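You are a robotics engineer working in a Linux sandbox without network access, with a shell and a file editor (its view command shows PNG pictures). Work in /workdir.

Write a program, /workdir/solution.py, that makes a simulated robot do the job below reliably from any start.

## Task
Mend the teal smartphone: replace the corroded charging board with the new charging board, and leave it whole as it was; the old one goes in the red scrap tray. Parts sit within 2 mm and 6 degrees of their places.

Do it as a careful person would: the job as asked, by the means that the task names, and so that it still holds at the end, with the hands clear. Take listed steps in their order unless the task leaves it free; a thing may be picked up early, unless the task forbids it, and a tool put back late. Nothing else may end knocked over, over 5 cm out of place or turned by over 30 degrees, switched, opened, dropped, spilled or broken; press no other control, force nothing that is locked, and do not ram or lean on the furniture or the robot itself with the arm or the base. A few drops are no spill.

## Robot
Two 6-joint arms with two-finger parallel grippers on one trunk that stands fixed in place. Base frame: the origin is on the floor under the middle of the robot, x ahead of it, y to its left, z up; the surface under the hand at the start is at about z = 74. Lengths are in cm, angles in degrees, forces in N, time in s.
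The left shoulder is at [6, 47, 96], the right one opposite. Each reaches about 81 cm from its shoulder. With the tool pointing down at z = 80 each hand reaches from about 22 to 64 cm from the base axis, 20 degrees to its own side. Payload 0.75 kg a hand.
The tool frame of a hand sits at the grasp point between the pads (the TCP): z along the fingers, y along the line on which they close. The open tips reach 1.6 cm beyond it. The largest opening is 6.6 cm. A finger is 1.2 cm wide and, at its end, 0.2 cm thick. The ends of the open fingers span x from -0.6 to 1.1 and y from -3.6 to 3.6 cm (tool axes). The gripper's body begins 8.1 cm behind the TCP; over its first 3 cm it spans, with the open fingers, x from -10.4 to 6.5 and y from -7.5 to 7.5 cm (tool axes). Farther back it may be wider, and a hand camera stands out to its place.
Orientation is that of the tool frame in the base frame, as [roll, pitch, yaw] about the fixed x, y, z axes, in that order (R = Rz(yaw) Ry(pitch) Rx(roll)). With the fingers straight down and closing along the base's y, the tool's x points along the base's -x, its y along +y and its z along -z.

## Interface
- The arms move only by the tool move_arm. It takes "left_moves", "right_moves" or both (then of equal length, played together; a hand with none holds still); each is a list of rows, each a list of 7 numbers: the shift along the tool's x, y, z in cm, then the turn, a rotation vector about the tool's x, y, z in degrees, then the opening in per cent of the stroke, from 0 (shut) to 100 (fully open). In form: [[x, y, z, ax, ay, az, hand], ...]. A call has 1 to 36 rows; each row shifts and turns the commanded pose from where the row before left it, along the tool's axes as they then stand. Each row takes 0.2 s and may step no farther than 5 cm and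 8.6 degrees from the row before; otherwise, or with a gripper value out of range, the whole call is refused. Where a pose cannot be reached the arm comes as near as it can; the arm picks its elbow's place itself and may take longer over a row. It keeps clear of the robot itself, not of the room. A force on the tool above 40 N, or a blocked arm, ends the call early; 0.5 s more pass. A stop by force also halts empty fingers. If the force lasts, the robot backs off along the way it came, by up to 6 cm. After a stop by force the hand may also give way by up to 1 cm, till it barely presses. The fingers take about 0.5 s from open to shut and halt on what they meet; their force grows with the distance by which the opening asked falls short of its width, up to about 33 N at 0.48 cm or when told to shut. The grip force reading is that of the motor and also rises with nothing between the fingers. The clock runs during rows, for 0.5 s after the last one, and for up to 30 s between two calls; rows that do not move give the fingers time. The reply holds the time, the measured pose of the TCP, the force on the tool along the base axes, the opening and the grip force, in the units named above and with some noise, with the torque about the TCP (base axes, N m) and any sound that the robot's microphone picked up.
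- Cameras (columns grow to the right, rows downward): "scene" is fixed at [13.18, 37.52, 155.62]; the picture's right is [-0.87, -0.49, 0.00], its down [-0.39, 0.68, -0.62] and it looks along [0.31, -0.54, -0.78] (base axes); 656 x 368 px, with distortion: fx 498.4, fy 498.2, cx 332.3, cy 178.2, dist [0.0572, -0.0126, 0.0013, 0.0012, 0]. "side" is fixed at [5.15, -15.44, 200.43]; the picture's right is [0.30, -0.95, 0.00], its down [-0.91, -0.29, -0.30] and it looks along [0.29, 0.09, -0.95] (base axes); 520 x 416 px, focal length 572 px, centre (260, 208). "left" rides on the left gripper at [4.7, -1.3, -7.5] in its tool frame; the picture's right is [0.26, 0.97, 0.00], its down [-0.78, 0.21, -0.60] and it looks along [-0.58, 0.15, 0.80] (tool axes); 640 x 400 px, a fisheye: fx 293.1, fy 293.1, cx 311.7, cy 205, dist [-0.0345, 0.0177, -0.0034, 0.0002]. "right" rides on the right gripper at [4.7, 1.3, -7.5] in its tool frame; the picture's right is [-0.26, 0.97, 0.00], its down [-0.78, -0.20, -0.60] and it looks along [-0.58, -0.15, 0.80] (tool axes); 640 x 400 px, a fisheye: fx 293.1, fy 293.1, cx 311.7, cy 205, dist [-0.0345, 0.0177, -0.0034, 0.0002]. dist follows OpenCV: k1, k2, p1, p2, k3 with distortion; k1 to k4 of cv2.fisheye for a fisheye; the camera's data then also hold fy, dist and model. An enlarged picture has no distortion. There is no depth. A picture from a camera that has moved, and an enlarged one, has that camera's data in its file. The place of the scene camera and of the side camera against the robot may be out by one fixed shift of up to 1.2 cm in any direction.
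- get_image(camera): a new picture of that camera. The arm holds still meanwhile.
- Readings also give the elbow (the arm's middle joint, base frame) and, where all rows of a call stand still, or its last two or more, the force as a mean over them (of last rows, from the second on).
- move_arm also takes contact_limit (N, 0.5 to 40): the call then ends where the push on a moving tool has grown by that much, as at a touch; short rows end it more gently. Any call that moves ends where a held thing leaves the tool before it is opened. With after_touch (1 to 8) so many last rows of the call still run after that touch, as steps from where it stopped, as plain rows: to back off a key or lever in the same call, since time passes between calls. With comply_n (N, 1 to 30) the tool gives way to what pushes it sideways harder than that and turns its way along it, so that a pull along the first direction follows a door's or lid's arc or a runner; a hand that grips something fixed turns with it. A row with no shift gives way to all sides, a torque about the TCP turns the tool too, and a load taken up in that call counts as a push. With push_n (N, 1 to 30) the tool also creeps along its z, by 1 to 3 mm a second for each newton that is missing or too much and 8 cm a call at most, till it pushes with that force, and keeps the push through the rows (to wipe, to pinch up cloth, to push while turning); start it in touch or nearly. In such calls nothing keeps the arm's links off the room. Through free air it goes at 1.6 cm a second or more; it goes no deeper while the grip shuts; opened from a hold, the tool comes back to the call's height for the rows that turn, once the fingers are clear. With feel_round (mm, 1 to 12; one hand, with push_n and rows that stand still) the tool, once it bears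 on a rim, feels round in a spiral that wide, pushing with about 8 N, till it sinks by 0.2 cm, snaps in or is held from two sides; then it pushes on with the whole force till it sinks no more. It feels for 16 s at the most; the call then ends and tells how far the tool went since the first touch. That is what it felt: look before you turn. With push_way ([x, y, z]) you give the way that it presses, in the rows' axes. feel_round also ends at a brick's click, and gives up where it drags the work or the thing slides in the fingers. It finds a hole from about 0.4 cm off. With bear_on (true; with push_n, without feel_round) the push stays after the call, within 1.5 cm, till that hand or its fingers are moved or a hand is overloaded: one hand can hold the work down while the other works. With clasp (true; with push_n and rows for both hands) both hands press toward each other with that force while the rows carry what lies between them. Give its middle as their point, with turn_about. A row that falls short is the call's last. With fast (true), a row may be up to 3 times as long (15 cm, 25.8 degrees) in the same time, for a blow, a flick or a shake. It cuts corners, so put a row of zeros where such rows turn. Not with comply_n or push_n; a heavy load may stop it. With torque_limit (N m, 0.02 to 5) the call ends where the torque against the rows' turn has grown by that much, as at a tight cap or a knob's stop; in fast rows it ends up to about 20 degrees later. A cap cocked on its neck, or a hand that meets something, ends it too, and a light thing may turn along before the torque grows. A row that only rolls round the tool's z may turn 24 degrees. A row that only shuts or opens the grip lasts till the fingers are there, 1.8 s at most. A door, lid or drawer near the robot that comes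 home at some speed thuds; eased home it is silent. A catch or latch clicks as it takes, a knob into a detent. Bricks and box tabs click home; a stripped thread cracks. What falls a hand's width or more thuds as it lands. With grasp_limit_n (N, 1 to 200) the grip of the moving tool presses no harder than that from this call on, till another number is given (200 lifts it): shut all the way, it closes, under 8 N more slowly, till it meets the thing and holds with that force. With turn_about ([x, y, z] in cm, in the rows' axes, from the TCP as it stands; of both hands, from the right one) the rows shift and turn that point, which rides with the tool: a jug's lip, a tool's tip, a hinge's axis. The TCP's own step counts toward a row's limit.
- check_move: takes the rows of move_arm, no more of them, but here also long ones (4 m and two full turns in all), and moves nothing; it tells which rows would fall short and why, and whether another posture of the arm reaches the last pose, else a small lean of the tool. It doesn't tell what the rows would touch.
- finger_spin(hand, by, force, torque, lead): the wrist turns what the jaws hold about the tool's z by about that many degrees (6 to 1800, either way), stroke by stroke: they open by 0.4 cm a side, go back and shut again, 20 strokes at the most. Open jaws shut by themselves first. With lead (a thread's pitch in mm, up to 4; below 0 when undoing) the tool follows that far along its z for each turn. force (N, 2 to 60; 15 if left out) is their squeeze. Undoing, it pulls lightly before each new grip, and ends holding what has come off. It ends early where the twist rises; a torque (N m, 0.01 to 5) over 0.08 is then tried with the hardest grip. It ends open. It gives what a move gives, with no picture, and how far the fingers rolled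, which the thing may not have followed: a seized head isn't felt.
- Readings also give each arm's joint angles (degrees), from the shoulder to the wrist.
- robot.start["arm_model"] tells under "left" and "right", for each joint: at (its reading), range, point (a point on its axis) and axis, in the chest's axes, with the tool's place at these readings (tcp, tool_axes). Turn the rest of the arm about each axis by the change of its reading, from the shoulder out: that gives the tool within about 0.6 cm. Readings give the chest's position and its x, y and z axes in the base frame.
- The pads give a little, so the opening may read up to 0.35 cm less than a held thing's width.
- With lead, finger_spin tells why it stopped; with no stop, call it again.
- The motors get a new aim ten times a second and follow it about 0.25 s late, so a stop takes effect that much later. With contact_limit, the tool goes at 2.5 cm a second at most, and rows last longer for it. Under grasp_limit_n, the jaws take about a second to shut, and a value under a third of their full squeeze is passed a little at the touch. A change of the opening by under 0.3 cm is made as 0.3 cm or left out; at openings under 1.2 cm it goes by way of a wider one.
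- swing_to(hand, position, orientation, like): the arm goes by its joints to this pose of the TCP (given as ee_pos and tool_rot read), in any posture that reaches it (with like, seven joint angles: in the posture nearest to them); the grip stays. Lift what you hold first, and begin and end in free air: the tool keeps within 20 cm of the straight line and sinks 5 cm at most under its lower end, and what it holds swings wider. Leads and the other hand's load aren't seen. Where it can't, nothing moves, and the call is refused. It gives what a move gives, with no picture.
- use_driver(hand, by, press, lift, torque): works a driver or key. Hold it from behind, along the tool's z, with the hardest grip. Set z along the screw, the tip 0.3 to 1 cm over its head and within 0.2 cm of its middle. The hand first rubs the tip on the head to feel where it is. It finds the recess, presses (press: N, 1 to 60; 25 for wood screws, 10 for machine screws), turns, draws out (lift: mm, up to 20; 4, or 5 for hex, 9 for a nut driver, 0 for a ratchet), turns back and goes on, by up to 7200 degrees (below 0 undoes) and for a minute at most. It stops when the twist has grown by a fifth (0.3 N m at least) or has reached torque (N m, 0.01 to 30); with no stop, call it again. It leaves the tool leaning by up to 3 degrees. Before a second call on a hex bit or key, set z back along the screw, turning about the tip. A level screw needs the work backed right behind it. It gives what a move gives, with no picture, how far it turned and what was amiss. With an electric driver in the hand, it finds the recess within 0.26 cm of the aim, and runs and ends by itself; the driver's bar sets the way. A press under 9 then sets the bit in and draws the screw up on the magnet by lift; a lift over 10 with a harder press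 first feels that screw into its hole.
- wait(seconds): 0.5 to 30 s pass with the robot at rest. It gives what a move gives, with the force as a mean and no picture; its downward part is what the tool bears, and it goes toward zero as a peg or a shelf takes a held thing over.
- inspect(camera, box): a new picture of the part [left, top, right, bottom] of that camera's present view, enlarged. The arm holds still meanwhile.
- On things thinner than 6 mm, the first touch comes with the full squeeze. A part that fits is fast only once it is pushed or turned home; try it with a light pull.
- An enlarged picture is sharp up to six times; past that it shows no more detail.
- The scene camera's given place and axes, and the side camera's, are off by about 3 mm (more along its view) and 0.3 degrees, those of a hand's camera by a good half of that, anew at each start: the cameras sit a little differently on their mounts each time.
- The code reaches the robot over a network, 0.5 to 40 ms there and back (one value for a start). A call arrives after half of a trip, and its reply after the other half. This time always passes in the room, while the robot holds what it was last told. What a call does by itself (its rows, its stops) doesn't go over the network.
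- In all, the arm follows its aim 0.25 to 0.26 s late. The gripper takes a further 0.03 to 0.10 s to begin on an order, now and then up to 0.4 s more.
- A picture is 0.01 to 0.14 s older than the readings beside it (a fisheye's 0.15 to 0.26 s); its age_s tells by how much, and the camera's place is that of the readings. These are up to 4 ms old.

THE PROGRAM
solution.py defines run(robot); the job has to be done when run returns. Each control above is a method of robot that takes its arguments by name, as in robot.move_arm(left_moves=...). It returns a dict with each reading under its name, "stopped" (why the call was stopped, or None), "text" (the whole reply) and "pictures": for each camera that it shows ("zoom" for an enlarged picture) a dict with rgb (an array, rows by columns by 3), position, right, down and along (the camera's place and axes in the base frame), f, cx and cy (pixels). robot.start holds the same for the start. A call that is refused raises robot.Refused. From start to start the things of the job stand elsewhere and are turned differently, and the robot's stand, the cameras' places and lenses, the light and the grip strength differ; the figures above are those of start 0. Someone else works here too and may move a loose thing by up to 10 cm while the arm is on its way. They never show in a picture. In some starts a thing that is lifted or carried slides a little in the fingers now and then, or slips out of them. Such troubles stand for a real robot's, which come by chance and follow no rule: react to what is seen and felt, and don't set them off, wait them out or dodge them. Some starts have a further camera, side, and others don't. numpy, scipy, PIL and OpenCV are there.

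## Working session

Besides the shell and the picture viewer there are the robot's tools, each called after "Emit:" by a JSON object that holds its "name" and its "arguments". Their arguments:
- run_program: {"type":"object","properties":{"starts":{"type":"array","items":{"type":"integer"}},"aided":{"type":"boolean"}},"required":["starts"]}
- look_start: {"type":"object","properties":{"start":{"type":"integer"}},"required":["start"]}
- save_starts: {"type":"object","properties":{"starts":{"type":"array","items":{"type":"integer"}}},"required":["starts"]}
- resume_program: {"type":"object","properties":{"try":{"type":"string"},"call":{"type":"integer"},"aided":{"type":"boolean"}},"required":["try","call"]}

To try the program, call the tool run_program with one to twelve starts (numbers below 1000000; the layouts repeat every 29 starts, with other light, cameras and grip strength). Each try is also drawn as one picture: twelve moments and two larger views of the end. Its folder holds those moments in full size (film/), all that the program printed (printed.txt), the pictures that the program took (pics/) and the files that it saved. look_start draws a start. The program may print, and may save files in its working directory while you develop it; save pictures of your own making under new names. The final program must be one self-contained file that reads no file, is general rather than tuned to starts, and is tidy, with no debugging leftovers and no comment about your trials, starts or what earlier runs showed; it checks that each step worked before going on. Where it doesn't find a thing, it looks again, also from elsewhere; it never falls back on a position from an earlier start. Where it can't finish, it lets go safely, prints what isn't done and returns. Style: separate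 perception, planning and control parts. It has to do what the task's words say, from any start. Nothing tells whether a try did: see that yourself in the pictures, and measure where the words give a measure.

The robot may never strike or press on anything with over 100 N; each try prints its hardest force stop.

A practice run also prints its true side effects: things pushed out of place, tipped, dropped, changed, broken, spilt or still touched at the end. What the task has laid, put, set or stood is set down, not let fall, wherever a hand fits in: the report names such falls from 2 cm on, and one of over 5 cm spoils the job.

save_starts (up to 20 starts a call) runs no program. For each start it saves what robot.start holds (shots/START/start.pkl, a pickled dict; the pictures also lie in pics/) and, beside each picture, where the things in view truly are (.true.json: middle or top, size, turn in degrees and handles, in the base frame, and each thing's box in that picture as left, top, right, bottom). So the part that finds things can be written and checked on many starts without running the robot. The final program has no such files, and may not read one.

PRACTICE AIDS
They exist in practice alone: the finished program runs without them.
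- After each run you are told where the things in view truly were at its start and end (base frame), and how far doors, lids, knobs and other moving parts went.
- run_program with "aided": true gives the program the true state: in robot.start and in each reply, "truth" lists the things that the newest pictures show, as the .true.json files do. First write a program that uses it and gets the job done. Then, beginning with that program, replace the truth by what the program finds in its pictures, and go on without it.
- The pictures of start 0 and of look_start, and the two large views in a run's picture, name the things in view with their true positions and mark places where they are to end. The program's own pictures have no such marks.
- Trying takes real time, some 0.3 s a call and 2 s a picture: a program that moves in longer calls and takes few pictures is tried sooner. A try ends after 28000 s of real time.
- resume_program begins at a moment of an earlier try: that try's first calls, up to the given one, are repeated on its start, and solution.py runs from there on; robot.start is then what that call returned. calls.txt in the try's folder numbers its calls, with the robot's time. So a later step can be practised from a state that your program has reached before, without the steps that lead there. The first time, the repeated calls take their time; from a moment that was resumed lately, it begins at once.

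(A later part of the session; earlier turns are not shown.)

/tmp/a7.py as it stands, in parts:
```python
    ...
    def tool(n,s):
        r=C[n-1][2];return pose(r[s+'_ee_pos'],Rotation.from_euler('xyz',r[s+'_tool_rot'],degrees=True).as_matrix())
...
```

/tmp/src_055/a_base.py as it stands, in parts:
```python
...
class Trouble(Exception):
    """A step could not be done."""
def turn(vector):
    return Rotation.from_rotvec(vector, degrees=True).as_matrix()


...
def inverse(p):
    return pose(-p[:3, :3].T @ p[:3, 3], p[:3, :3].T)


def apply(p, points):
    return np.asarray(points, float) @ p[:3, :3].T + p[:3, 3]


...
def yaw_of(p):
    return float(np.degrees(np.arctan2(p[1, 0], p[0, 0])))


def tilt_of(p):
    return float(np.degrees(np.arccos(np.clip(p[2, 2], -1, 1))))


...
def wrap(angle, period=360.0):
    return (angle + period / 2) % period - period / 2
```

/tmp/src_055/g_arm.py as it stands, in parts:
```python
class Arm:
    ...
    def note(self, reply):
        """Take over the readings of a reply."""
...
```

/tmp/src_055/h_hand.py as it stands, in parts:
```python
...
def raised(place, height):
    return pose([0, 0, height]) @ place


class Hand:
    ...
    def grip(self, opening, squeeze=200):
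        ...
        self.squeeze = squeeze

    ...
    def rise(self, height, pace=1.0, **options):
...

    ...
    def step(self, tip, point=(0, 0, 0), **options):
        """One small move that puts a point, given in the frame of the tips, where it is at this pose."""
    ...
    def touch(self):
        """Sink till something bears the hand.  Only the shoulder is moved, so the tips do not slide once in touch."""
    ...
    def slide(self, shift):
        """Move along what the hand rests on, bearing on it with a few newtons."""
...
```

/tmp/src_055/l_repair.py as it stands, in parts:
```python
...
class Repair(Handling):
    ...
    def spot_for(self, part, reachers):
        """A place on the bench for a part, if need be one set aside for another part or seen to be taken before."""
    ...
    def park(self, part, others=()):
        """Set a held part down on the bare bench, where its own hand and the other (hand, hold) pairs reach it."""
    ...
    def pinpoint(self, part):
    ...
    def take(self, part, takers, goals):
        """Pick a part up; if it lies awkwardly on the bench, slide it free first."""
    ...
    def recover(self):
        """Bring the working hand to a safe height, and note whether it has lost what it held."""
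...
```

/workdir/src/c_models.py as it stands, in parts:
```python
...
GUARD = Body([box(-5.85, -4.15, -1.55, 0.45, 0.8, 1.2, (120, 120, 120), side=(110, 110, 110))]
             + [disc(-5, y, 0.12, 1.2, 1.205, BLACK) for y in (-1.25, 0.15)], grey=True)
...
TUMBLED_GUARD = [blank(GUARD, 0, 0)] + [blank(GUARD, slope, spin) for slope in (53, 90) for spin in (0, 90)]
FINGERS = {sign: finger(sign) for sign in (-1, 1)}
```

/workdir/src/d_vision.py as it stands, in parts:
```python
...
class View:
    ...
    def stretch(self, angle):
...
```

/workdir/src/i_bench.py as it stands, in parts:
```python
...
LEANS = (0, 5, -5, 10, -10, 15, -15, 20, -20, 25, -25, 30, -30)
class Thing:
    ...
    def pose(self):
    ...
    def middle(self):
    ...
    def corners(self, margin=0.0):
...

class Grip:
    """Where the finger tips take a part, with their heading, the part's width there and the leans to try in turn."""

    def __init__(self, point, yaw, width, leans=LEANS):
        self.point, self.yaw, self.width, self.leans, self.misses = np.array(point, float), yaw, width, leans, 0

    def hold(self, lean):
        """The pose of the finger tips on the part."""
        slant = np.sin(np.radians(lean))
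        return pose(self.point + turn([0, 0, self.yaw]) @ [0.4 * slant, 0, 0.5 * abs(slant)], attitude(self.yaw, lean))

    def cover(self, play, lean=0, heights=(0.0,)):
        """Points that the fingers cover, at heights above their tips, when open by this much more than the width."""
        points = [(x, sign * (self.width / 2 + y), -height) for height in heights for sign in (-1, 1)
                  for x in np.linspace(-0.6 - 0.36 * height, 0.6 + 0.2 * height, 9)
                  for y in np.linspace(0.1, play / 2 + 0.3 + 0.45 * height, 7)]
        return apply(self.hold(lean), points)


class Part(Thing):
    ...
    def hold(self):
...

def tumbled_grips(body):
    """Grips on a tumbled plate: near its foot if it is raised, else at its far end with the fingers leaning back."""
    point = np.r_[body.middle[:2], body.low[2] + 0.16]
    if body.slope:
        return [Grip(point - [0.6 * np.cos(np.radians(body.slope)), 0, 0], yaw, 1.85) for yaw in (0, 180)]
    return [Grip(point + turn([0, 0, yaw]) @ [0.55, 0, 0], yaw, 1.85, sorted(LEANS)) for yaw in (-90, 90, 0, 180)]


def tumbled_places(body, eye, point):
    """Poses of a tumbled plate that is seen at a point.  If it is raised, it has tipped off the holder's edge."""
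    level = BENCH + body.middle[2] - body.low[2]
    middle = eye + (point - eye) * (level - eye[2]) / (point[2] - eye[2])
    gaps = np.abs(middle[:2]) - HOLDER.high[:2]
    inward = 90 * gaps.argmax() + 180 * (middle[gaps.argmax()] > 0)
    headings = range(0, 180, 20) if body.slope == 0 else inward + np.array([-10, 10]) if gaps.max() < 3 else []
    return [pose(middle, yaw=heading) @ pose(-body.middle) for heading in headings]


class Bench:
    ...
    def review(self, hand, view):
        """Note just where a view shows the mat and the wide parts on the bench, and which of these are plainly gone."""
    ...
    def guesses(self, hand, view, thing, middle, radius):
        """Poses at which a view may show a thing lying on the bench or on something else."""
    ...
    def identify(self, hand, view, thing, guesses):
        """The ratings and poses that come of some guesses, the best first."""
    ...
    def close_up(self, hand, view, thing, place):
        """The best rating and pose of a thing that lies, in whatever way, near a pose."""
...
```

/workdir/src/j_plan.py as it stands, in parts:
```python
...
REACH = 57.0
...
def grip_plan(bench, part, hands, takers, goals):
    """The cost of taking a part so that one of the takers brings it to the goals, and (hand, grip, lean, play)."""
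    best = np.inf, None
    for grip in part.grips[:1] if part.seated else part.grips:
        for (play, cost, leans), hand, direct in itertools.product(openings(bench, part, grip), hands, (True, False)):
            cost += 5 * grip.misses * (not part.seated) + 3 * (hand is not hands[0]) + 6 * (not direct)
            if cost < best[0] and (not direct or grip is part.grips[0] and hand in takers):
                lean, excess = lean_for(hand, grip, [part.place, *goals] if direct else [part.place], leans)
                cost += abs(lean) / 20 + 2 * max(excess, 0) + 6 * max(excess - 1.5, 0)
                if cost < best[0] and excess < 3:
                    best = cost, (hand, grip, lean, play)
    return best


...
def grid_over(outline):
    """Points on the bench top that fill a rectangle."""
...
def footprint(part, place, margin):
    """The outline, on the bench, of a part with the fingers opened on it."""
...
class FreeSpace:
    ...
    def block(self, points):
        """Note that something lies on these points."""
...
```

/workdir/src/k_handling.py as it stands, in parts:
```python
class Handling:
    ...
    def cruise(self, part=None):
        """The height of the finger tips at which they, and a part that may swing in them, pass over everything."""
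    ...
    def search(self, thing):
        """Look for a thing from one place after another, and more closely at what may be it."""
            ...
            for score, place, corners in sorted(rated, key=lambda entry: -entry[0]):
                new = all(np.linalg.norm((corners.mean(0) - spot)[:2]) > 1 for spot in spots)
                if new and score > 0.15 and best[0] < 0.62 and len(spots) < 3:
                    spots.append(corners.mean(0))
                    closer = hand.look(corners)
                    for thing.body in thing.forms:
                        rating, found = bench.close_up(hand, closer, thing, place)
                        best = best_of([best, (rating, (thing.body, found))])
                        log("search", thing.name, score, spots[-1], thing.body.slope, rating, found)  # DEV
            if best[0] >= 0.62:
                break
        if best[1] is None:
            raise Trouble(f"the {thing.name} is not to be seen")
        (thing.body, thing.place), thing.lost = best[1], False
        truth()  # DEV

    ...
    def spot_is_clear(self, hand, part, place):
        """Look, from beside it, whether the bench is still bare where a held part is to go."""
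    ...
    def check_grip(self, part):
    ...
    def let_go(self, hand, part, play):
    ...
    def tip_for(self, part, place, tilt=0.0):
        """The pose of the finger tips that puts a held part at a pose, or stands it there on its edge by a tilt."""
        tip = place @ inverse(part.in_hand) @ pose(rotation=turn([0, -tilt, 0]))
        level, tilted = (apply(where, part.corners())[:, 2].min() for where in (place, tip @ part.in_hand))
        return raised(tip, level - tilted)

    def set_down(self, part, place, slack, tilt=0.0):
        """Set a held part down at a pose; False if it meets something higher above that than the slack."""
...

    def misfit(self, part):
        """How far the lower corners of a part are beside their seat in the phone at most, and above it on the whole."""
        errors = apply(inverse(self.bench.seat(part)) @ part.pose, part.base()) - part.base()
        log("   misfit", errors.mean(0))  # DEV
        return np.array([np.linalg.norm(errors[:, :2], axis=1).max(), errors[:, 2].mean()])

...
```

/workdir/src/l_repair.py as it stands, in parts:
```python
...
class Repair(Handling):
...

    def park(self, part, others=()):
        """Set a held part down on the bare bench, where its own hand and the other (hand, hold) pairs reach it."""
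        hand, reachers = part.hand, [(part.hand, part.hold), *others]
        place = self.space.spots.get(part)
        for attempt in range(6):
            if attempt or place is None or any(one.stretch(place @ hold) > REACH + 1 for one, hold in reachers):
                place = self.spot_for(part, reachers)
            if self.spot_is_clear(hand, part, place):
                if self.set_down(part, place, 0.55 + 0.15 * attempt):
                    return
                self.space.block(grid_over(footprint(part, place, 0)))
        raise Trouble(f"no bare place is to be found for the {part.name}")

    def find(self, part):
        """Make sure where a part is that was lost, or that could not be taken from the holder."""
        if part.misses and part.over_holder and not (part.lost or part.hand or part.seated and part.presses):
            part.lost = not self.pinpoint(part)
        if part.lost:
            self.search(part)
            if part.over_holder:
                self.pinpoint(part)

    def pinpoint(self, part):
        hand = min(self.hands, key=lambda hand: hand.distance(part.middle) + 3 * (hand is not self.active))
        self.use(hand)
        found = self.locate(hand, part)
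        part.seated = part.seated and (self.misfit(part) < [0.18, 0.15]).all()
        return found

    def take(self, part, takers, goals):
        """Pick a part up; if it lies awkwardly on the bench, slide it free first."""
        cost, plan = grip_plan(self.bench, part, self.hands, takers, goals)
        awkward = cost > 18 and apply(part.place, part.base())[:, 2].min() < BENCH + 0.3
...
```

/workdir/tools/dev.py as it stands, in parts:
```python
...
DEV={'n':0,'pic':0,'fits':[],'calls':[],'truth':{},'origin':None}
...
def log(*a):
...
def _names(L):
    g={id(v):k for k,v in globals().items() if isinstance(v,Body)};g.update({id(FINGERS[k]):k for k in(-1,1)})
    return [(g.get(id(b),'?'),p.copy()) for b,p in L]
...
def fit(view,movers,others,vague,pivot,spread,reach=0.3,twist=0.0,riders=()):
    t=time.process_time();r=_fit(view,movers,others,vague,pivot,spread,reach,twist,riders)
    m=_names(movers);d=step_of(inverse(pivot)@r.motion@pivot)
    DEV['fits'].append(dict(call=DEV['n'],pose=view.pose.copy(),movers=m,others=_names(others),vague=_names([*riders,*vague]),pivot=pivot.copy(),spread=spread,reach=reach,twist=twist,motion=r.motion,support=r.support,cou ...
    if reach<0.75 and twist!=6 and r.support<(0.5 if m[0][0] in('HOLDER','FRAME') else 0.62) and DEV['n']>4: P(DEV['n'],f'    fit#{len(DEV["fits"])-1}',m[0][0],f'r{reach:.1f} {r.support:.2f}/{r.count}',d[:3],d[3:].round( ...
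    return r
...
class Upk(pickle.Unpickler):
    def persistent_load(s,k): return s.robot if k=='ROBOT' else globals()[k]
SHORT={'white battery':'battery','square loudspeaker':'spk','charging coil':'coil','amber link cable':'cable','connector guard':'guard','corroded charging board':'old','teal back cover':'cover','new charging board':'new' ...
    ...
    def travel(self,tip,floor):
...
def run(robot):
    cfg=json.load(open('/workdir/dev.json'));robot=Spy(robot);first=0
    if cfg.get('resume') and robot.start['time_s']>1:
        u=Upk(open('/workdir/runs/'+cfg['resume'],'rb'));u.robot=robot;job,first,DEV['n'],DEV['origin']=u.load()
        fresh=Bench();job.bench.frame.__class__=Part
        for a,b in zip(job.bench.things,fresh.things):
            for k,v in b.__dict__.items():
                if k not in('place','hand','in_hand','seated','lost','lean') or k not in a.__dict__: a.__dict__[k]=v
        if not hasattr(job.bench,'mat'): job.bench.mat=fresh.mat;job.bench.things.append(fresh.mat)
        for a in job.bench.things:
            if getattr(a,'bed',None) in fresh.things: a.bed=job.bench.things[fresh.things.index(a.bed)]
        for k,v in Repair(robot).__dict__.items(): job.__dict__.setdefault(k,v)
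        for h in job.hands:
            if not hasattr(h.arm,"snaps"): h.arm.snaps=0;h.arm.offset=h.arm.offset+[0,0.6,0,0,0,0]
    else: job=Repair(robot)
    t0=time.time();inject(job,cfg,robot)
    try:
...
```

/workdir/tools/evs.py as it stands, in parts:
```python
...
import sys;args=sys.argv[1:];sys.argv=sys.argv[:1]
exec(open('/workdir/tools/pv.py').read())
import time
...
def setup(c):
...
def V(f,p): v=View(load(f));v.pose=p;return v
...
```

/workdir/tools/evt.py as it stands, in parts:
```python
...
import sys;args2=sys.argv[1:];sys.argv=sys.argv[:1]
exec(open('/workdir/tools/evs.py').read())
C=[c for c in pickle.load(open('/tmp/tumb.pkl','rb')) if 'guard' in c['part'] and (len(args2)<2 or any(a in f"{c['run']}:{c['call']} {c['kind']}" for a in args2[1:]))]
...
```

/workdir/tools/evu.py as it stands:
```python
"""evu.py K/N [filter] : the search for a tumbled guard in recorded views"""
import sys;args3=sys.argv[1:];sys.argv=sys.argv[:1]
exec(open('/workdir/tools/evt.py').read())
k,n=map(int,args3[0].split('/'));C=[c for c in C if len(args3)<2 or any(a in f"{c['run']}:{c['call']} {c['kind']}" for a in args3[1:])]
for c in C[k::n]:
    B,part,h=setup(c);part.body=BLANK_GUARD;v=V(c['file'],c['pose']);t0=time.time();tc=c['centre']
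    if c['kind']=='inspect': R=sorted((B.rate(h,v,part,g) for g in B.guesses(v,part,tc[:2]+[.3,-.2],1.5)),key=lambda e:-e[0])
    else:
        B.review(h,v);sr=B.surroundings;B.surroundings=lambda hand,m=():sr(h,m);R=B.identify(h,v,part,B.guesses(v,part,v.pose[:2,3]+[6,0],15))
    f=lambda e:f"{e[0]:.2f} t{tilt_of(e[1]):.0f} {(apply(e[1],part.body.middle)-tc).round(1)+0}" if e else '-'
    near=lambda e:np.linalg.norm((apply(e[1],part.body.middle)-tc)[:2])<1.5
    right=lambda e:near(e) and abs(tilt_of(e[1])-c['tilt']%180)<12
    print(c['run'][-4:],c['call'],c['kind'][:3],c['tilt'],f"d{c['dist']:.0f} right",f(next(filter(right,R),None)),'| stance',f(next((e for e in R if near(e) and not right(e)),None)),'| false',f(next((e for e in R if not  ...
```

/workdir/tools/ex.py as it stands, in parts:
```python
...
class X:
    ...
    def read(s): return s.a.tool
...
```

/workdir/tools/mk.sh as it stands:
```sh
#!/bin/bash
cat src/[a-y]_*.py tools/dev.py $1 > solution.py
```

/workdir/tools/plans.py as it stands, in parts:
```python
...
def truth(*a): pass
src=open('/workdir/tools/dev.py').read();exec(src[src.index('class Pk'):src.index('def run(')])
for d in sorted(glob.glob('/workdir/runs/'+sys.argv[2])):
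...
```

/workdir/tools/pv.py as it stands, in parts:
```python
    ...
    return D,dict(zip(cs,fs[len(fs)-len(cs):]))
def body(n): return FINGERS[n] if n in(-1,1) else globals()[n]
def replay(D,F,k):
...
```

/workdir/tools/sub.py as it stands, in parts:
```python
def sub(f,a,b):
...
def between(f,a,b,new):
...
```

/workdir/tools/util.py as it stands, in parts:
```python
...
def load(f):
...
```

```bash
cd /workdir; cat > /tmp/e.py <<'EOF'
exec(open('/workdir/tools/sub.py').read())
between('i_bench.py','class Grip:','    def hold(self, lean):','''class Grip:
    """Where the finger tips take a part, with their heading, the part's width there and the leans to try in turn.

    A tumbled part is tipped over by changing the lean to the last lean.
    """

    def __init__(self, point, yaw, width, leans=LEANS, last_lean=None):
        self.point, self.yaw, self.width, self.misses = np.array(point, float), yaw, width, 0
        self.leans, self.last_lean = leans, last_lean

''')
between('i_bench.py','def tumbled_grips(body):','def tumbled_places','''def tumbled_grips(body):
    """Grips on a tumbled plate: near its foot if it is raised, else at its far end with the fingers leaning back."""
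    point = np.r_[body.middle[:2], body.low[2] + 0.16]
    if not body.slope:
        return [Grip(point + turn([0, 0, yaw]) @ [0.55, 0, 0], yaw, 1.85, sorted(LEANS), 45) for yaw in (-90, 90, 0, 180)]
    point[0] -= 0.6 * np.cos(np.radians(body.slope))
    return [Grip(point, yaw, 1.85, [lean for lean in LEANS if abs(lean - last) > 15], last)
            for yaw, last in ((0, -30), (180, 30))]


''')
sub('j_plan.py','cost += abs(lean) / 20 + 2 * max(excess, 0)','cost += abs(lean - grip.leans[0]) / 20 + 2 * max(excess, 0)')
sub('k_handling.py','level, tilted = (apply(where, part.corners())[:, 2].min()','level, tilted = (apply(where, part.body.corners)[:, 2].min()')
sub('k_handling.py','    def misfit(self, part):','''    def tip_over(self, part, place):
        """Stand a tumbled plate on its edge so that it falls on its back.  A flat one is rolled on in a light grip."""
        hand, tip = part.hand, self.tip_for(part, place, part.grip.last_lean - part.lean)
        hand.travel(raised(tip, 1.2), self.cruise(part) + 1.5)
        self.check_grip(part)
        hand.step(raised(tip, 0.25), learn=0.0)
        hand.touch()
        log("tip over", hand.tip[:3, 3] - tip[:3, 3], hand)  # DEV
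        if not part.body.slope:
            hand.grip(0, 3)
            log("light", hand.tip[:3, 3] - tip[:3, 3], hand)  # DEV
            hand.slide(turn([0, 0, yaw_of(tip)]) @ [1.2, 0, -0.3])
            log("rolled", hand.tip[:3, 3] - tip[:3, 3], hand)  # DEV
        self.let_go(hand, part, 1.2)
        part.lost = True
        hand.rise(2.4, pace=0.4)

    def misfit(self, part):''')
between('l_repair.py','    def park(self','    def pinpoint','''    def park(self, part, others=()):
        """Set a held part down on the bare bench, where its own hand and the other (hand, hold) pairs reach it."""
        hand, place = part.hand, self.space.spots.get(part)
        reachers = [(hand, part.grip.hold(part.grip.last_lean) if part.tumbled else part.hold), *others]
        for attempt in range(6):
            if attempt or place is None or any(one.stretch(place @ hold) > REACH + 1 for one, hold in reachers):
                place = self.spot_for(part, reachers)
            if self.spot_is_clear(hand, part, place):
                if part.tumbled:
                    return self.tip_over(part, place)
                if self.set_down(part, place, 0.55 + 0.15 * attempt):
                    return
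                self.space.block(grid_over(footprint(part, place, 0)))
        raise Trouble(f"no bare place is to be found for the {part.name}")

    def find(self, part):
        """Make sure where a part is that was lost or could not be taken from the holder, and that it lies face up."""
        if part.misses and part.over_holder and not (part.lost or part.hand or part.seated and part.presses):
            part.lost = part.tumbled or not self.pinpoint(part)
        for _ in range(4):
            if part.lost:
                self.search(part)
                if part.over_holder and not part.tumbled:
                    self.pinpoint(part)
            if not part.tumbled:
                return
            if not part.hand:
                self.take(part, [], [])
            self.park(part)
        raise Trouble(f"the {part.name} does not come to lie face up")

''')
EOF
python3 /tmp/e.py
python3 - <<'EOF'
import re
s=open('/workdir/tools/dev.py').read()
s=s.replace("g.update({id(FINGERS[k]):k for k in(-1,1)})","g.update({id(FINGERS[k]):k for k in(-1,1)});g.update({id(b):f'GUARD_T{k}' for k,b in enumerate(TUMBLED_GUARD)})")
s=s.replace("def persistent_load(s,k): return s.robot if k=='ROBOT' else globals()[k]","def persistent_load(s,k): return s.robot if k=='ROBOT' else TUMBLED_GUARD[int(k[-1])] if str(k).startswith('GUARD_T') else globals()[k]")
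s=s.replace("        if not hasattr(job.bench,'mat')","        for a in job.bench.things: a.__dict__.pop('grips',None)\n        if not hasattr(job.bench,'mat')")
open('/workdir/tools/dev.py','w').write(s)
s=open('/workdir/tools/pv.py').read()
s=s.replace("def body(n): return FINGERS[n] if n in(-1,1) else globals()[n]","def body(n): return FINGERS[n] if n in(-1,1) else TUMBLED_GUARD[int(n[-1])] if n.startswith('GUARD_T') else globals()[n]")
open('/workdir/tools/pv.py','w').write(s)
s=open('/workdir/tools/evs.py').read()
s=s.replace("B.guesses(v,","B.guesses(h,v,")
open('/workdir/tools/evs.py','w').write(s)
open('/workdir/tools/evu.py','w').write('''"""evu.py K/N [filter] : the search for a tumbled guard in recorded views"""
import sys;args3=sys.argv[1:];sys.argv=sys.argv[:1]
exec(open('/workdir/tools/evs.py').read())
C=[c for c in pickle.load(open('/tmp/tumb.pkl','rb')) if 'guard' in c['part']]
k,n=map(int,args3[0].split('/'));C=[c for c in C if len(args3)<2 or any(a in f"{c['run']}:{c['call']} {c['kind']}" for a in args3[1:])]
for c in C[k::n]:
    B,part,h=setup(c);v=V(c['file'],c['pose']);t0=time.time();tc=c['centre'];R=[];part.trail=[tc+[2,2,0]]
    if c['kind']!='inspect': B.review(h,v)
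    for part.body in part.forms:
        if c['kind']=='inspect': L=[B.close_up(h,v,part,pose([*(tc[:2]+[.3,-.2]),-1.2])@pose(-GUARD.middle))]
        else: L=B.identify(h,v,part,B.guesses(h,v,part,v.pose[:2,3]+[6,0],15))
        R+=[(s,apply(p,part.body.middle)-tc,part.body.slope,wrap(yaw_of(p)-c['yaw'],90)) for s,p in L]
    R.sort(key=lambda e:-e[0])
    f=lambda e:f"{e[0]:.2f} s{e[2]} {e[1].round(1)+0} y{e[3]:.0f}" if e else '-'
    near=lambda e:np.linalg.norm(e[1][:2])<1.5
    right=lambda e:near(e) and e[2] is not None and abs(e[2]-c['tilt']%180)<15
    print(c['run'][-4:],c['call'],c['kind'][:3],c['tilt'],f"d{c['dist']:.0f} right",f(next(filter(right,R),None)),'| stance',f(next((e for e in R if near(e) and not right(e)),None)),'| false',f(next((e for e in R if not near(e)),None)),f'{time.time()-t0:.0f}s',flush=True)
''')
EOF
cat tools/dv.py | head -20; python3 -c "
import pickle,collections
C=pickle.load(open('/tmp/tumb.pkl','rb'));print(collections.Counter((c['run'],c['part'],c['tilt'],c['kind']) for c in C))"
export OMP_NUM_THREADS=1 OPENBLAS_NUM_THREADS=1; (timeout 500 python3 tools/evu.py 0/2 inspect > /tmp/u0.txt 2>&1 & timeout 500 python3 tools/evu.py 1/2 inspect > /tmp/u1.txt 2>&1; wait); sort /tmp/u0.txt /tmp/u1.txt | cut -c1-170
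```

```text
import sys,glob,os,json,pickle
sys.path.insert(0,'/workdir/tools')
from util import load,last,mont
for f in sorted(glob.glob('/workdir/src/[a-y]_*.py')): exec(compile(open(f).read(),f,'exec'))
np.set_printoptions(precision=3,suppress=True,linewidth=200)
def overlay(view,scene,targets,vague=(),gain=1.0,scale=1.0):
    im=(255*(view.rgb[...,::-1]/255.)**(1/gain)).astype(np.uint8).copy()
    if scale!=1: im=cv2.resize(im,None,fx=scale,fy=scale,interpolation=cv2.INTER_CUBIC)
    e=Edges(view,scene,targets,np.eye(4),0.05,limit=4000,vague=vague)
    if e.count:
        pl,s=e.nearest(np.zeros(e.count),1.0)
        for p,a,b in zip(e.pixels,pl,s):
            cv2.circle(im,tuple(int(round(x)) for x in ((p+0.5)*scale-0.5)*16),16,(0,255,0) if abs(a)<1.5 and b>0.3 else (0,0,255),-1,cv2.LINE_AA,4)
    return im
def top(view,frame,z,xr,yr,s=60,grid=1.0,gain=1.0):
    xs=np.arange(xr[0],xr[1],1/s);ys=np.arange(yr[1],yr[0],-1/s)
    X,Y=np.meshgrid(xs,ys);P=np.stack([X,Y,np.full_like(X,z)],-1)
    u=view.project(apply(frame,P)).astype(np.float32)
    im=cv2.remap(view.rgb,u[...,0],u[...,1],cv2.INTER_CUBIC)[...,::-1].copy()
    if gain!=1: im=(255*(im/255.)**(1/gain)).astype(np.uint8)
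Counter({('052_start2043', 'connector guard', 52, 'get_image'): 45, ('054_start2058', 'connector guard', 90, 'get_image'): 42, ('041_start2007', 'connector guard', 180, 'get_image'): 33, ('055_start2070', 'connector guard', 180, 'get_image'): 27, ('053_start2047', 'connector guard', 90, 'get_image'): 21, ('053_start2048', 'connector guard', 90, 'get_image'): 20, ('053_start2052', 'connector guard', 54, 'get_image'): 20, ('052_start2043', 'connector guard', 52, 'inspect'): 18, ('053_start2053', 'loudspeaker', 180, 'get_image'): 18, ('053_start2053', 'loudspeaker', 180, 'inspect'): 18, ('053_start2053', 'connector guard', 180, 'get_image'): 12, ('053_start2050', 'loudspeaker', 90, 'get_image'): 6, ('053_start2051', 'loudspeaker', 180, 'get_image'): 5, ('053_start2051', 'loudspeaker', 180, 'inspect'): 5, ('053_start2048', 'connector guard', 90, 'inspect'): 4, ('041_start2007', 'connector guard', 180, 'inspect'): 3, ('055_start2070', 'connector guard', 180, 'inspect'): 3, ('053_start2047', 'connector guard', 90, 'inspect'): 2, ('053_start2050', 'loudspeaker', 90, 'inspect'): 2, ('053_start2053', 'connector guard', 180, 'inspect'): 2})
2007 235 ins 180 d21 right 0.62 s0 [0. 0. 0.] y1 | stance 0.09 sNone [ 0.1 -1.4  0.5] y2 | false - 2s
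2007 237 ins 180 d21 right 0.78 s0 [0. 0. 0.] y1 | stance 0.17 sNone [ 0.  -1.4  0.5] y3 | false - 2s
2007 311 ins 180 d21 right 0.73 s0 [0. 0. 0.] y-2 | stance 0.13 sNone [ 0.1 -1.4  0.5] y4 | false - 2s
2043 140 ins 52 d18 right 0.66 s53 [0.  0.3 0. ] y-1 | stance 0.80 sNone [0.  0.6 0.7] y0 | false - 2s
2043 227 ins 52 d18 right 0.67 s53 [0.1 0.2 0. ] y1 | stance 0.74 sNone [0.  0.3 0.1] y-0 | false - 2s
2043 264 ins 52 d19 right -0.96 s53 [ 0.1 -1.5  0. ] y-0 | stance 0.10 sNone [-1.   0.9 -0.7] y0 | false - 2s
2043 273 ins 52 d20 right -0.58 s53 [ 0.4 -1.3  0. ] y0 | stance 0.03 sNone [-1.   0.9 -0.7] y1 | false - 2s
2043 275 ins 52 d20 right -0.73 s53 [ 0.5 -1.2  0. ] y-0 | stance 0.03 sNone [-1.   0.9 -0.7] y1 | false - 2s
2043 286 ins 52 d22 right 0.69 s53 [-0.2  0.1  0. ] y-2 | stance 0.72 s0 [ 0.6 -0.2 -0.7] y-32 | false - 2s
2043 295 ins 52 d18 right 0.68 s53 [0.  0.1 0. ] y1 | stance 0.31 s0 [ 0.  -0.7 -0.7] y2 | false -0.97 s53 [ 0.5 -1.5 -0.1] y-0 2s
2043 302 ins 52 d17 right 0.87 s53 [-0.1  0.   0. ] y-1 | stance 0.62 s0 [ 0.1 -0.1 -0.7] y1 | false - 2s
2043 313 ins 52 d23 right 0.72 s53 [-0.3  0.2  0. ] y-1 | stance 0.13 s90 [-0.6 -0.3  0.1] y-1 | false 0.07 s0 [ 0.9 -1.2 -0.7] y5 2s
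2043 340 ins 52 d17 right 0.65 s53 [0.1 0.2 0. ] y1 | stance 0.67 s0 [ 0.1 -0.1 -0.7] y-2 | false - 2s
2043 385 ins 52 d18 right 0.67 s53 [0.  0.2 0. ] y1 | stance 0.75 sNone [0.  0.5 0.7] y0 | false - 2s
2043 431 ins 52 d20 right -0.85 s53 [ 0.5 -1.3  0. ] y0 | stance 0.04 sNone [-1.   0.9 -0.7] y1 | false - 2s
2043 440 ins 52 d18 right 0.65 s53 [0. 0. 0.] y1 | stance 0.51 s0 [ 0.  -0.7 -0.7] y2 | false - 2s
2043 494 ins 52 d21 right 0.70 s53 [-0.1  0.1  0. ] y-1 | stance 0.59 s0 [ 0.7 -0.4 -0.7] y-43 | false - 2s
2043 508 ins 52 d19 right -0.70 s53 [ 0.3 -0.7  0. ] y-2 | stance 0.09 sNone [-1.   0.9 -0.7] y0 | false - 2s
2043 517 ins 52 d18 right 0.53 s53 [0.  0.1 0. ] y0 | stance 0.32 s0 [ 0.1 -0.7 -0.7] y2 | false - 2s
2043 538 ins 52 d21 right 0.79 s53 [-0.2 -0.1 -0.1] y8 | stance 0.70 s0 [ 0.6 -0.4 -0.7] y-43 | false - 2s
2043 559 ins 52 d18 right 0.54 s53 [ 0.   0.1 -0.1] y0 | stance 0.33 s0 [ 0.  -0.2 -0.7] y1 | false - 2s
2047 276 ins 90 d17 right -0.54 s90 [0.2 0.1 0.2] y5 | stance 0.23 sNone [ 0.7  1.  -0.6] y-5 | false - 2s
2047 295 ins 90 d29 right -0.20 s90 [ 0.5 -0.2  0.2] y6 | stance 0.47 s0 [ 0.7 -0.6 -0.6] y33 | false 0.08 sNone [ 2.9  1.1 -0.6] y5 2s
2048 192 ins 90 d19 right 0.07 s90 [0.5 0.7 0. ] y-26 | stance 0.09 s53 [-0.2  0.4 -0.1] y-21 | false - 2s
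2048 228 ins 90 d23 right 0.06 s90 [-0.7 -0.6  0. ] y-28 | stance 0.23 s53 [ 0.2 -0.4 -0.2] y-21 | false - 3s
2048 298 ins 90 d12 right 0.13 s90 [0.2 0.1 0. ] y-24 | stance 0.23 sNone [1.1 0.5 0.6] y40 | false -0.22 s0 [ 1.2 -1.  -0.8] y12 3s
2048 326 ins 90 d19 right -0.58 s90 [-0.4 -0.3 -0.1] y-24 | stance 0.23 sNone [ 0.5 -0.4 -0.8] y-28 | false - 2s
2053 388 ins 180 d19 right 0.47 s0 [0.1 0.  0. ] y2 | stance 0.06 s90 [ 0.8 -0.8  0.8] y3 | false 0.11 sNone [1.2 1.3 0. ] y-6 1s
2053 416 ins 180 d24 right 0.46 s0 [-0.2  0.3 -0.1] y2 | stance 0.15 sNone [0.3 0.7 0. ] y-35 | false - 1s
2070 188 ins 180 d19 right 0.50 s0 [0. 0. 0.] y0 | stance 0.12 sNone [0.8 0.5 0. ] y-19 | false - 1s
2070 278 ins 180 d19 right 0.55 s0 [0. 0. 0.] y0 | stance 0.11 sNone [ 0.7 -0.8  0. ] y0 | false - 1s
2070 362 ins 180 d19 right 0.52 s0 [0. 0. 0.] y0 | stance 0.11 sNone [ 0.7 -0.7  0. ] y0 | false - 1s
```

```bash
cd /workdir; echo '{"resume":"055_start2070/s3.pkl","stop":4}' > dev.json; tools/mk.sh; grep -n "=====" runs/055_start2070/out.txt runs/054_start2058/out.txt runs/052_start2043/out.txt runs/041_start2007/out.txt
```

```text
runs/055_start2070/out.txt:1:===== 0 look over the bench call 0 real 0 cpu 1
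runs/055_start2070/out.txt:14:===== 1 take out the back cover call 11 real 112 cpu 19
runs/055_start2070/out.txt:27:===== 2 take out the charging coil call 45 real 158 cpu 21
runs/055_start2070/out.txt:41:===== 3 take out the connector guard call 86 real 206 cpu 23
runs/054_start2058/out.txt:1:===== 0 look over the bench call 0 real 0 cpu 1
runs/054_start2058/out.txt:16:===== 1 take out the back cover call 16 real 172 cpu 30
runs/054_start2058/out.txt:29:===== 2 take out the charging coil call 49 real 236 cpu 31
runs/054_start2058/out.txt:41:===== 3 take out the connector guard call 81 real 308 cpu 33
runs/052_start2043/out.txt:1:===== 0 look over the bench call 0 real 0 cpu 0
runs/052_start2043/out.txt:13:===== 1 take out the back cover call 11 real 80 cpu 19
runs/052_start2043/out.txt:26:===== 2 take out the charging coil call 39 real 133 cpu 20
runs/052_start2043/out.txt:39:===== 3 take out the connector guard call 74 real 191 cpu 22
runs/041_start2007/out.txt:1:===== 0 look over the bench call 0 real 0 cpu 0
runs/041_start2007/out.txt:13:===== 1 take out the back cover call 16 real 96 cpu 21
runs/041_start2007/out.txt:26:===== 2 take out the charging coil call 47 real 178 cpu 23
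runs/041_start2007/out.txt:38:===== 3 take out the connector guard call 78 real 253 cpu 24
```

Emit:
{"name": "resume_program", "arguments": {"try": "055_start2070", "call": 86, "aided": true}}

```text
start 2070: the program ran to its end; ended at 145 s after 29 calls; force stops 0; side effects: none; picture: runs/057_start2070/film.png
truly, at the start (base frame, cm): new charging board middle [43.0, 8.0, 75.3], turned -90.0 degrees; smartphone frame middle [48.8, -4.5, 76.0], turned -90.0 degrees; teal back cover middle [48.8, -4.5, 76.3], turned -90.0 degrees; scrap top [52.9, 8.0, 74.4], turned 126.0 degrees; display module middle [45.5, -31.2, 75.3], turned -90.0 degrees; earpiece capsule middle [45.5, -37.3, 75.3], turned -90.0 degrees; red scrap tray middle [52.9, 8.0, 75.1], turned 126.0 degrees; round loudspeaker middle [56.0, -31.2, 75.4], turned -90.0 degrees; white torch lamp middle [45.5, -42.0, 75.4], turned -90.0 degrees; grey chassis middle [58.0, -39.0, 75.7], turned -90.0 degrees; rubber keypad middle [45.5, -48.0, 75.4], turned -90.0 degrees; smartphone leaflet middle [73.8, -6.1, 87.3], turned -97.0 degrees; front housing middle [58.0, -48.0, 75.6], turned -90.0 degrees
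truly, at the end (base frame, cm): new charging board middle [43.0, 8.0, 75.3], turned -90.0 degrees; white battery middle [47.9, -4.5, 76.0], turned -90.0 degrees; square loudspeaker middle [43.8, -3.0, 76.2], turned -90.0 degrees; charging coil middle [37.0, -15.5, 74.3], turned -90.0 degrees; smartphone frame middle [48.8, -4.5, 76.0], turned -90.0 degrees; amber link cable middle [47.8, -5.3, 75.9], turned -90.0 degrees; connector guard middle [30.2, -0.8, 74.2], turned -11.0 degrees; teal back cover middle [32.0, -7.6, 74.5], turned -90.0 degrees; corroded charging board middle [43.8, -4.5, 75.9], turned -90.0 degrees; scrap top [52.9, 8.0, 74.4], turned 126.0 degrees; red scrap tray middle [52.9, 8.0, 75.1], turned 126.0 degrees; display module middle [45.5, -31.2, 75.3], turned -90.0 degrees; earpiece capsule middle [45.5, -37.3, 75.3], turned -90.0 degrees; round loudspeaker middle [56.0, -31.2, 75.4], turned -90.0 degrees
Trying again: the right arm stopped in row 21 (right hand): the held thing left the tool; the commanded pose is now the measured one.
```

```bash
cd /workdir; cut -c1-220 runs/057_start2070/out.txt | tail -40; sed -n 41,62p runs/055_start2070/out.txt | cut -c1-200
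```

```text
106 grip 0 0 0.6 [-0.   -0.02 -0.19] | r tip [-5.02 -0.56  1.16] F [ -9. -10.   0.] gap 1.5 off [-0.9  0.3]
107 lift 0.45 [0.   0.   0.56]
108 lift 1.0 [0.07 0.03 1.35]
109   !! ['stopped in row 21 (right hand): the held thing left the tool; the commanded pose is now the measured one'] stopped in row 21 (right hand): the held thing left the tool; the commanded pose is now the measured o
109 TROUBLE the right arm stopped in row 21 (right hand): the held thing left the tool; the commanded pose is now the measured one
113     fit#50 GUARD_T0 r0.1 0.57/118 [ 0. -0.  0.] [-0.  0.  0.] 0.0s
113     fit#52 GUARD_T0 r0.1 0.58/118 [ 0.  0. -0.] [ 0. -0. -0.] 0.0s
113     fit#54 GUARD_T0 r0.1 0.60/119 [-0. -0.  0.] [-0.  0. -0.] 0.0s
113     fit#58 GUARD_T0 r0.1 0.61/119 [-0. -0.  0.] [ 0.  0. -0.] 0.0s
113     fit#60 GUARD_T0 r0.1 0.45/118 [ 0. -0.  0.] [-0.  0.  0.] 0.0s
113     fit#62 GUARD_T0 r0.1 0.54/119 [ 0. -0.  0.] [0. 0. 0.] 0.0s
113     fit#68 GUARD_T0 r0.1 0.57/108 [-0.  0. -0.] [ 0. -0. -0.] 0.0s
113     fit#70 GUARD_T0 r0.1 0.39/104 [ 0.  0. -0.] [ 0. -0. -0.] 0.0s
113     fit#72 GUARD_T0 r0.1 0.55/108 [0. 0. 0.] [-0. -0.  0.] 0.0s
113     fit#78 GUARD_T0 r0.1 0.44/104 [ 0. -0. -0.] [-0. -0. -0.] 0.0s
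113     fit#80 GUARD_T0 r0.1 0.33/85 [ 0. -0.  0.] [0. 0. 0.] 0.0s
113     fit#82 GUARD_T0 r0.1 0.54/112 [-0. -0.  0.] [-0.  0.  0.] 0.0s
113     fit#84 GUARD_T0 r0.1 0.53/62 [ 0. -0.  0.] [-0.  0.  0.] 0.0s
113     fit#88 GUARD_T0 r0.1 0.55/53 [-0. -0.  0.] [0. 0. 0.] 0.0s
113     fit#96 GUARD_T0 r0.1 0.62/47 [-0.  0.  0.] [-0.  0. -0.] 0.0s
113     fit#114 GUARD_T4 r0.1 0.57/99 [-0.  0.  0.] [0. 0. 0.] 0.0s
113     fit#116 GUARD_T4 r0.1 0.54/99 [-0.  0. -0.] [-0.  0. -0.] 0.0s
115 search connector guard 0.69 [-18.94   3.67  -1.2 ] None 1.11 [-18.52   8.74  -2.21] yaw 79.4
115     fit#130 GUARD_T0 r0.1 0.57/100 [-0. -0.  0.] [-0.  0. -0.] 0.0s
115     fit#132 GUARD_T0 r0.1 0.34/117 [-0.  0. -0.] [ 0. -0. -0.] 0.0s
115     fit#134 GUARD_T0 r0.1 0.33/117 [-0.  0. -0.] [-0. -0. -0.] 0.0s
115     fit#140 GUARD_T0 r0.1 0.53/119 [-0.  0. -0.] [-0. -0. -0.] 0.0s
115     fit#142 GUARD_T0 r0.1 0.32/117 [ 0.  0. -0.] [-0. -0. -0.] 0.0s
115     fit#144 GUARD_T0 r0.1 0.34/118 [ 0. -0.  0.] [0. 0. 0.] 0.0s
115 search connector guard 0.69 [-18.94   3.67  -1.2 ] 0 0.5 [-24.01   4.3   -2.27] yaw 169.2
115     fit#148 GUARD_T1 r0.1 0.40/100 [ 0.  0. -0.] [-0. -0. -0.] 0.0s
115 search connector guard 0.69 [-18.94   3.67  -1.2 ] 53 -0.0 [-18.7    8.59  -2.21] yaw 79.3
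115     fit#150 GUARD_T2 r0.1 0.34/102 [-0. -0.  0.] [ 0. -0.  0.] 0.0s
115 search connector guard 0.69 [-18.94   3.67  -1.2 ] 53 -0.06 [-19.41   8.7   -2.19] yaw 84.1
115     fit#152 GUARD_T3 r0.1 0.39/84 [ 0. -0.  0.] [ 0. -0.  0.] 0.0s
115 search connector guard 0.69 [-18.94   3.67  -1.2 ] 90 -0.02 [-18.32   9.38  -2.14] yaw 78.7
115     fit#154 GUARD_T4 r0.1 0.35/108 [-0. -0. -0.] [ 0. -0. -0.] 0.0s
115 search connector guard 0.69 [-18.94   3.67  -1.2 ] 90 -0.12 [-18.1    9.76  -2.12] yaw 77.7
   T new -5.8,12.5,-0.1 y0 t0 z-0.3 | coil -11.8,-11,-1.1 y0 t0 z-1.4 | frame 0,0,0.6 y0 t0 z0.0 | cover -16.8,-3.1,-0.9 y0 t0 z-1.4 | tray 4.1,12.5,-0.3 y216 t0 z-1.4 | battery -0.9,0,0.6 y0 t0 z0.4 | spk -5,1.5,0.8 y0 
END call 115 real 72
===== 3 take out the connector guard call 86 real 206 cpu 23
93 pick connector guard 0.65 [ 0.01 -0.02 -0.62] | r tip [-5.03 -0.55  1.58] F [2. 2. 5.] gap 2.25 off [ 0.8 -0.3]
98 pick connector guard 0.0 [-0.04 -0.01 -0.11] | r tip [-5.02 -0.6   1.07] F [-6. -6. -0.] gap 2.25 off [-0.4  0.2]
103 pick connector guard 0.0 [ 0.02 -0.   -0.05] | r tip [-5.01 -0.55  1.01] F [-7. -8.  1.] gap 2.25 off [0.2 0.1]
104 relaxed [ 0.03  0.02 -0.09]
105 grip 0 0 0.6 [ 0.05 -0.   -0.1 ] | r tip [-5.01 -0.52  1.06] F [-5. -5.  1.] gap 1.57 off [-0.3  0.3]
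106   !! ['heard: pop'] None
106 lift 0.45 [0.   0.03 0.36]
107 lift 1.0 [0.05 0.07 0.98]
109   !! ['stopped in row 22 (right hand): the held thing left the tool; the commanded pose is now the measured one'] stopped in row 22 (right hand): the held thing left the tool; the commanded pose i
109 TROUBLE the right arm stopped in row 22 (right hand): the held thing left the tool; the commanded pose is now the measured one
118 search connector guard [-24.   8.   7.] yaw 180.0 0.2 [ 2.41 -0.36  1.07] 0.33 None
120 search connector guard [-24.   8.   7.] yaw 180.0 0.19 [-8.85 13.24 -1.2 ] 0.33 None
122 search connector guard [-24.   8.   7.] yaw 180.0 0.16 [-8.85 10.49 -1.2 ] 0.33 None
133 search connector guard [-18.   0.   7.] yaw 180.0 0.16 [-8.39 -8.45 -0.7 ] 0.33 None
141 search connector guard [  3. -12.   7.] yaw 180.0 0.17 [ -2.99 -23.01  -1.2 ] 0.33 None
143 search connector guard [  3. -12.   7.] yaw 180.0 0.16 [ -4.28 -22.99  -1.2 ] 0.33 None
160 calibrate 0.79 [-0.02 -0.02 -0.12]
165 calibrate 0.96 [ 0.  0. -0.]
170 TROUBLE the connector guard is not to be seen
188 search connector guard [-12.   8.   7.] yaw 180.0 0.28 [-16.13  13.97  -1.2 ] 0.33 None
204 search connector guard [  0. -16.   7.] yaw 180.0 0.19 [ -1.37 -23.58  -1.2 ] 0.33 None
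```

```bash
cd /workdir; cat > tools/hook_lost.py <<'EOF'
_h=job.active;_g=job.bench.stack[3]
for _a in job.arms: _a.note(job.robot.start)
_h.arm.aim=_h.arm.tool.copy();_h.arm.opening=0.0;_h.arm.stopped=None;_h.squeeze=200
_g.place=_h.tip@inverse(_g.hold);_g.lost=True;_g.seated=False
job.recover()
EOF
sed -i 's/if reach<0.75 and twist!=6 and r.support/if reach<0.75 and reach!=0.1 and twist!=6 and r.support/' tools/dev.py
python3 - <<'EOF'
exec(open('/workdir/tools/sub.py').read())
sub('k_handling.py','''                        log("search", thing.name, score, spots[-1], thing.body.slope, rating, found)  # DEV''','''                        rating > 0.2 and log("search", thing.name, score, spots[-1], thing.body.slope, rating, apply(found, thing.body.middle), yaw_of(found), tilt_of(found))  # DEV''')
EOF
echo '{"resume":"055_start2070/s3.pkl","stop":4,"hook":"hook_lost.py"}' > dev.json; tools/mk.sh
```

```text
(no output)
```

Emit:
{"name": "resume_program", "arguments": {"try": "055_start2070", "call": 109, "aided": true}}

```text
start 2070: the program ran to its end; ended at 326 s after 126 calls; force stops 5, the hardest at 40 N; side effects: none; picture: runs/058_start2070/film.png
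truly, at the start (base frame, cm): new charging board middle [43.0, 8.0, 75.3], turned -90.0 degrees; smartphone frame middle [48.8, -4.5, 76.0], turned -90.0 degrees; teal back cover middle [48.8, -4.5, 76.3], turned -90.0 degrees; scrap top [52.9, 8.0, 74.4], turned 126.0 degrees; display module middle [45.5, -31.2, 75.3], turned -90.0 degrees; earpiece capsule middle [45.5, -37.3, 75.3], turned -90.0 degrees; red scrap tray middle [52.9, 8.0, 75.1], turned 126.0 degrees; round loudspeaker middle [56.0, -31.2, 75.4], turned -90.0 degrees; white torch lamp middle [45.5, -42.0, 75.4], turned -90.0 degrees; grey chassis middle [58.0, -39.0, 75.7], turned -90.0 degrees; rubber keypad middle [45.5, -48.0, 75.4], turned -90.0 degrees; smartphone leaflet middle [73.8, -6.1, 87.3], turned -97.0 degrees; front housing middle [58.0, -48.0, 75.6], turned -90.0 degrees
truly, at the end (base frame, cm): new charging board middle [43.0, 8.0, 75.3], turned -90.0 degrees; white battery middle [47.9, -4.5, 76.0], turned -90.0 degrees; square loudspeaker middle [43.8, -3.0, 76.2], turned -90.0 degrees; charging coil middle [37.0, -15.5, 74.3], turned -90.0 degrees; smartphone frame middle [48.8, -4.5, 76.0], turned -90.0 degrees; amber link cable middle [47.8, -5.3, 75.9], turned -90.0 degrees; connector guard middle [36.2, 5.7, 74.2], turned 0.0 degrees; teal back cover middle [32.0, -7.6, 74.5], turned -90.0 degrees; corroded charging board middle [43.8, -4.5, 75.9], turned -90.0 degrees; scrap top [52.9, 8.0, 74.4], turned 126.0 degrees; red scrap tray middle [52.9, 8.0, 75.1], turned 126.0 degrees; display module middle [45.5, -31.2, 75.3], turned -90.0 degrees; smartphone leaflet middle [73.8, -6.1, 87.3], turned -97.0 degrees; round loudspeaker middle [56.0, -31.2, 75.4], turned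 -90.0 degrees; earpiece capsule middle [45.5, -37.3, 75.3], turned -90.0 degrees
Trying again: the right arm stopped in row 28 (right hand): the force on the tool passed its limit at 40 N (the readings are from after the stop); the commanded pose is now the measured one.
Trying again: the right arm stopped in row 6 (right hand): the force on the tool passed its limit at 40 N (the readings are from after the stop); the commanded pose is now the measured one.
Trying again: the right arm stopped in row 14 (right hand): the force on the tool passed its limit at 40 N (the readings are from after the stop); the commanded pose is now the measured one.
Trying again: the right arm stopped in row 6 (right hand): the force on the tool passed its limit at 40 N (the readings are from after the stop); the commanded pose is now the measured one.
Trying again: the right arm stopped in row 4 (right hand): the force on the tool passed its limit at 40 N (the readings are from after the stop); the commanded pose is now the measured one.
```

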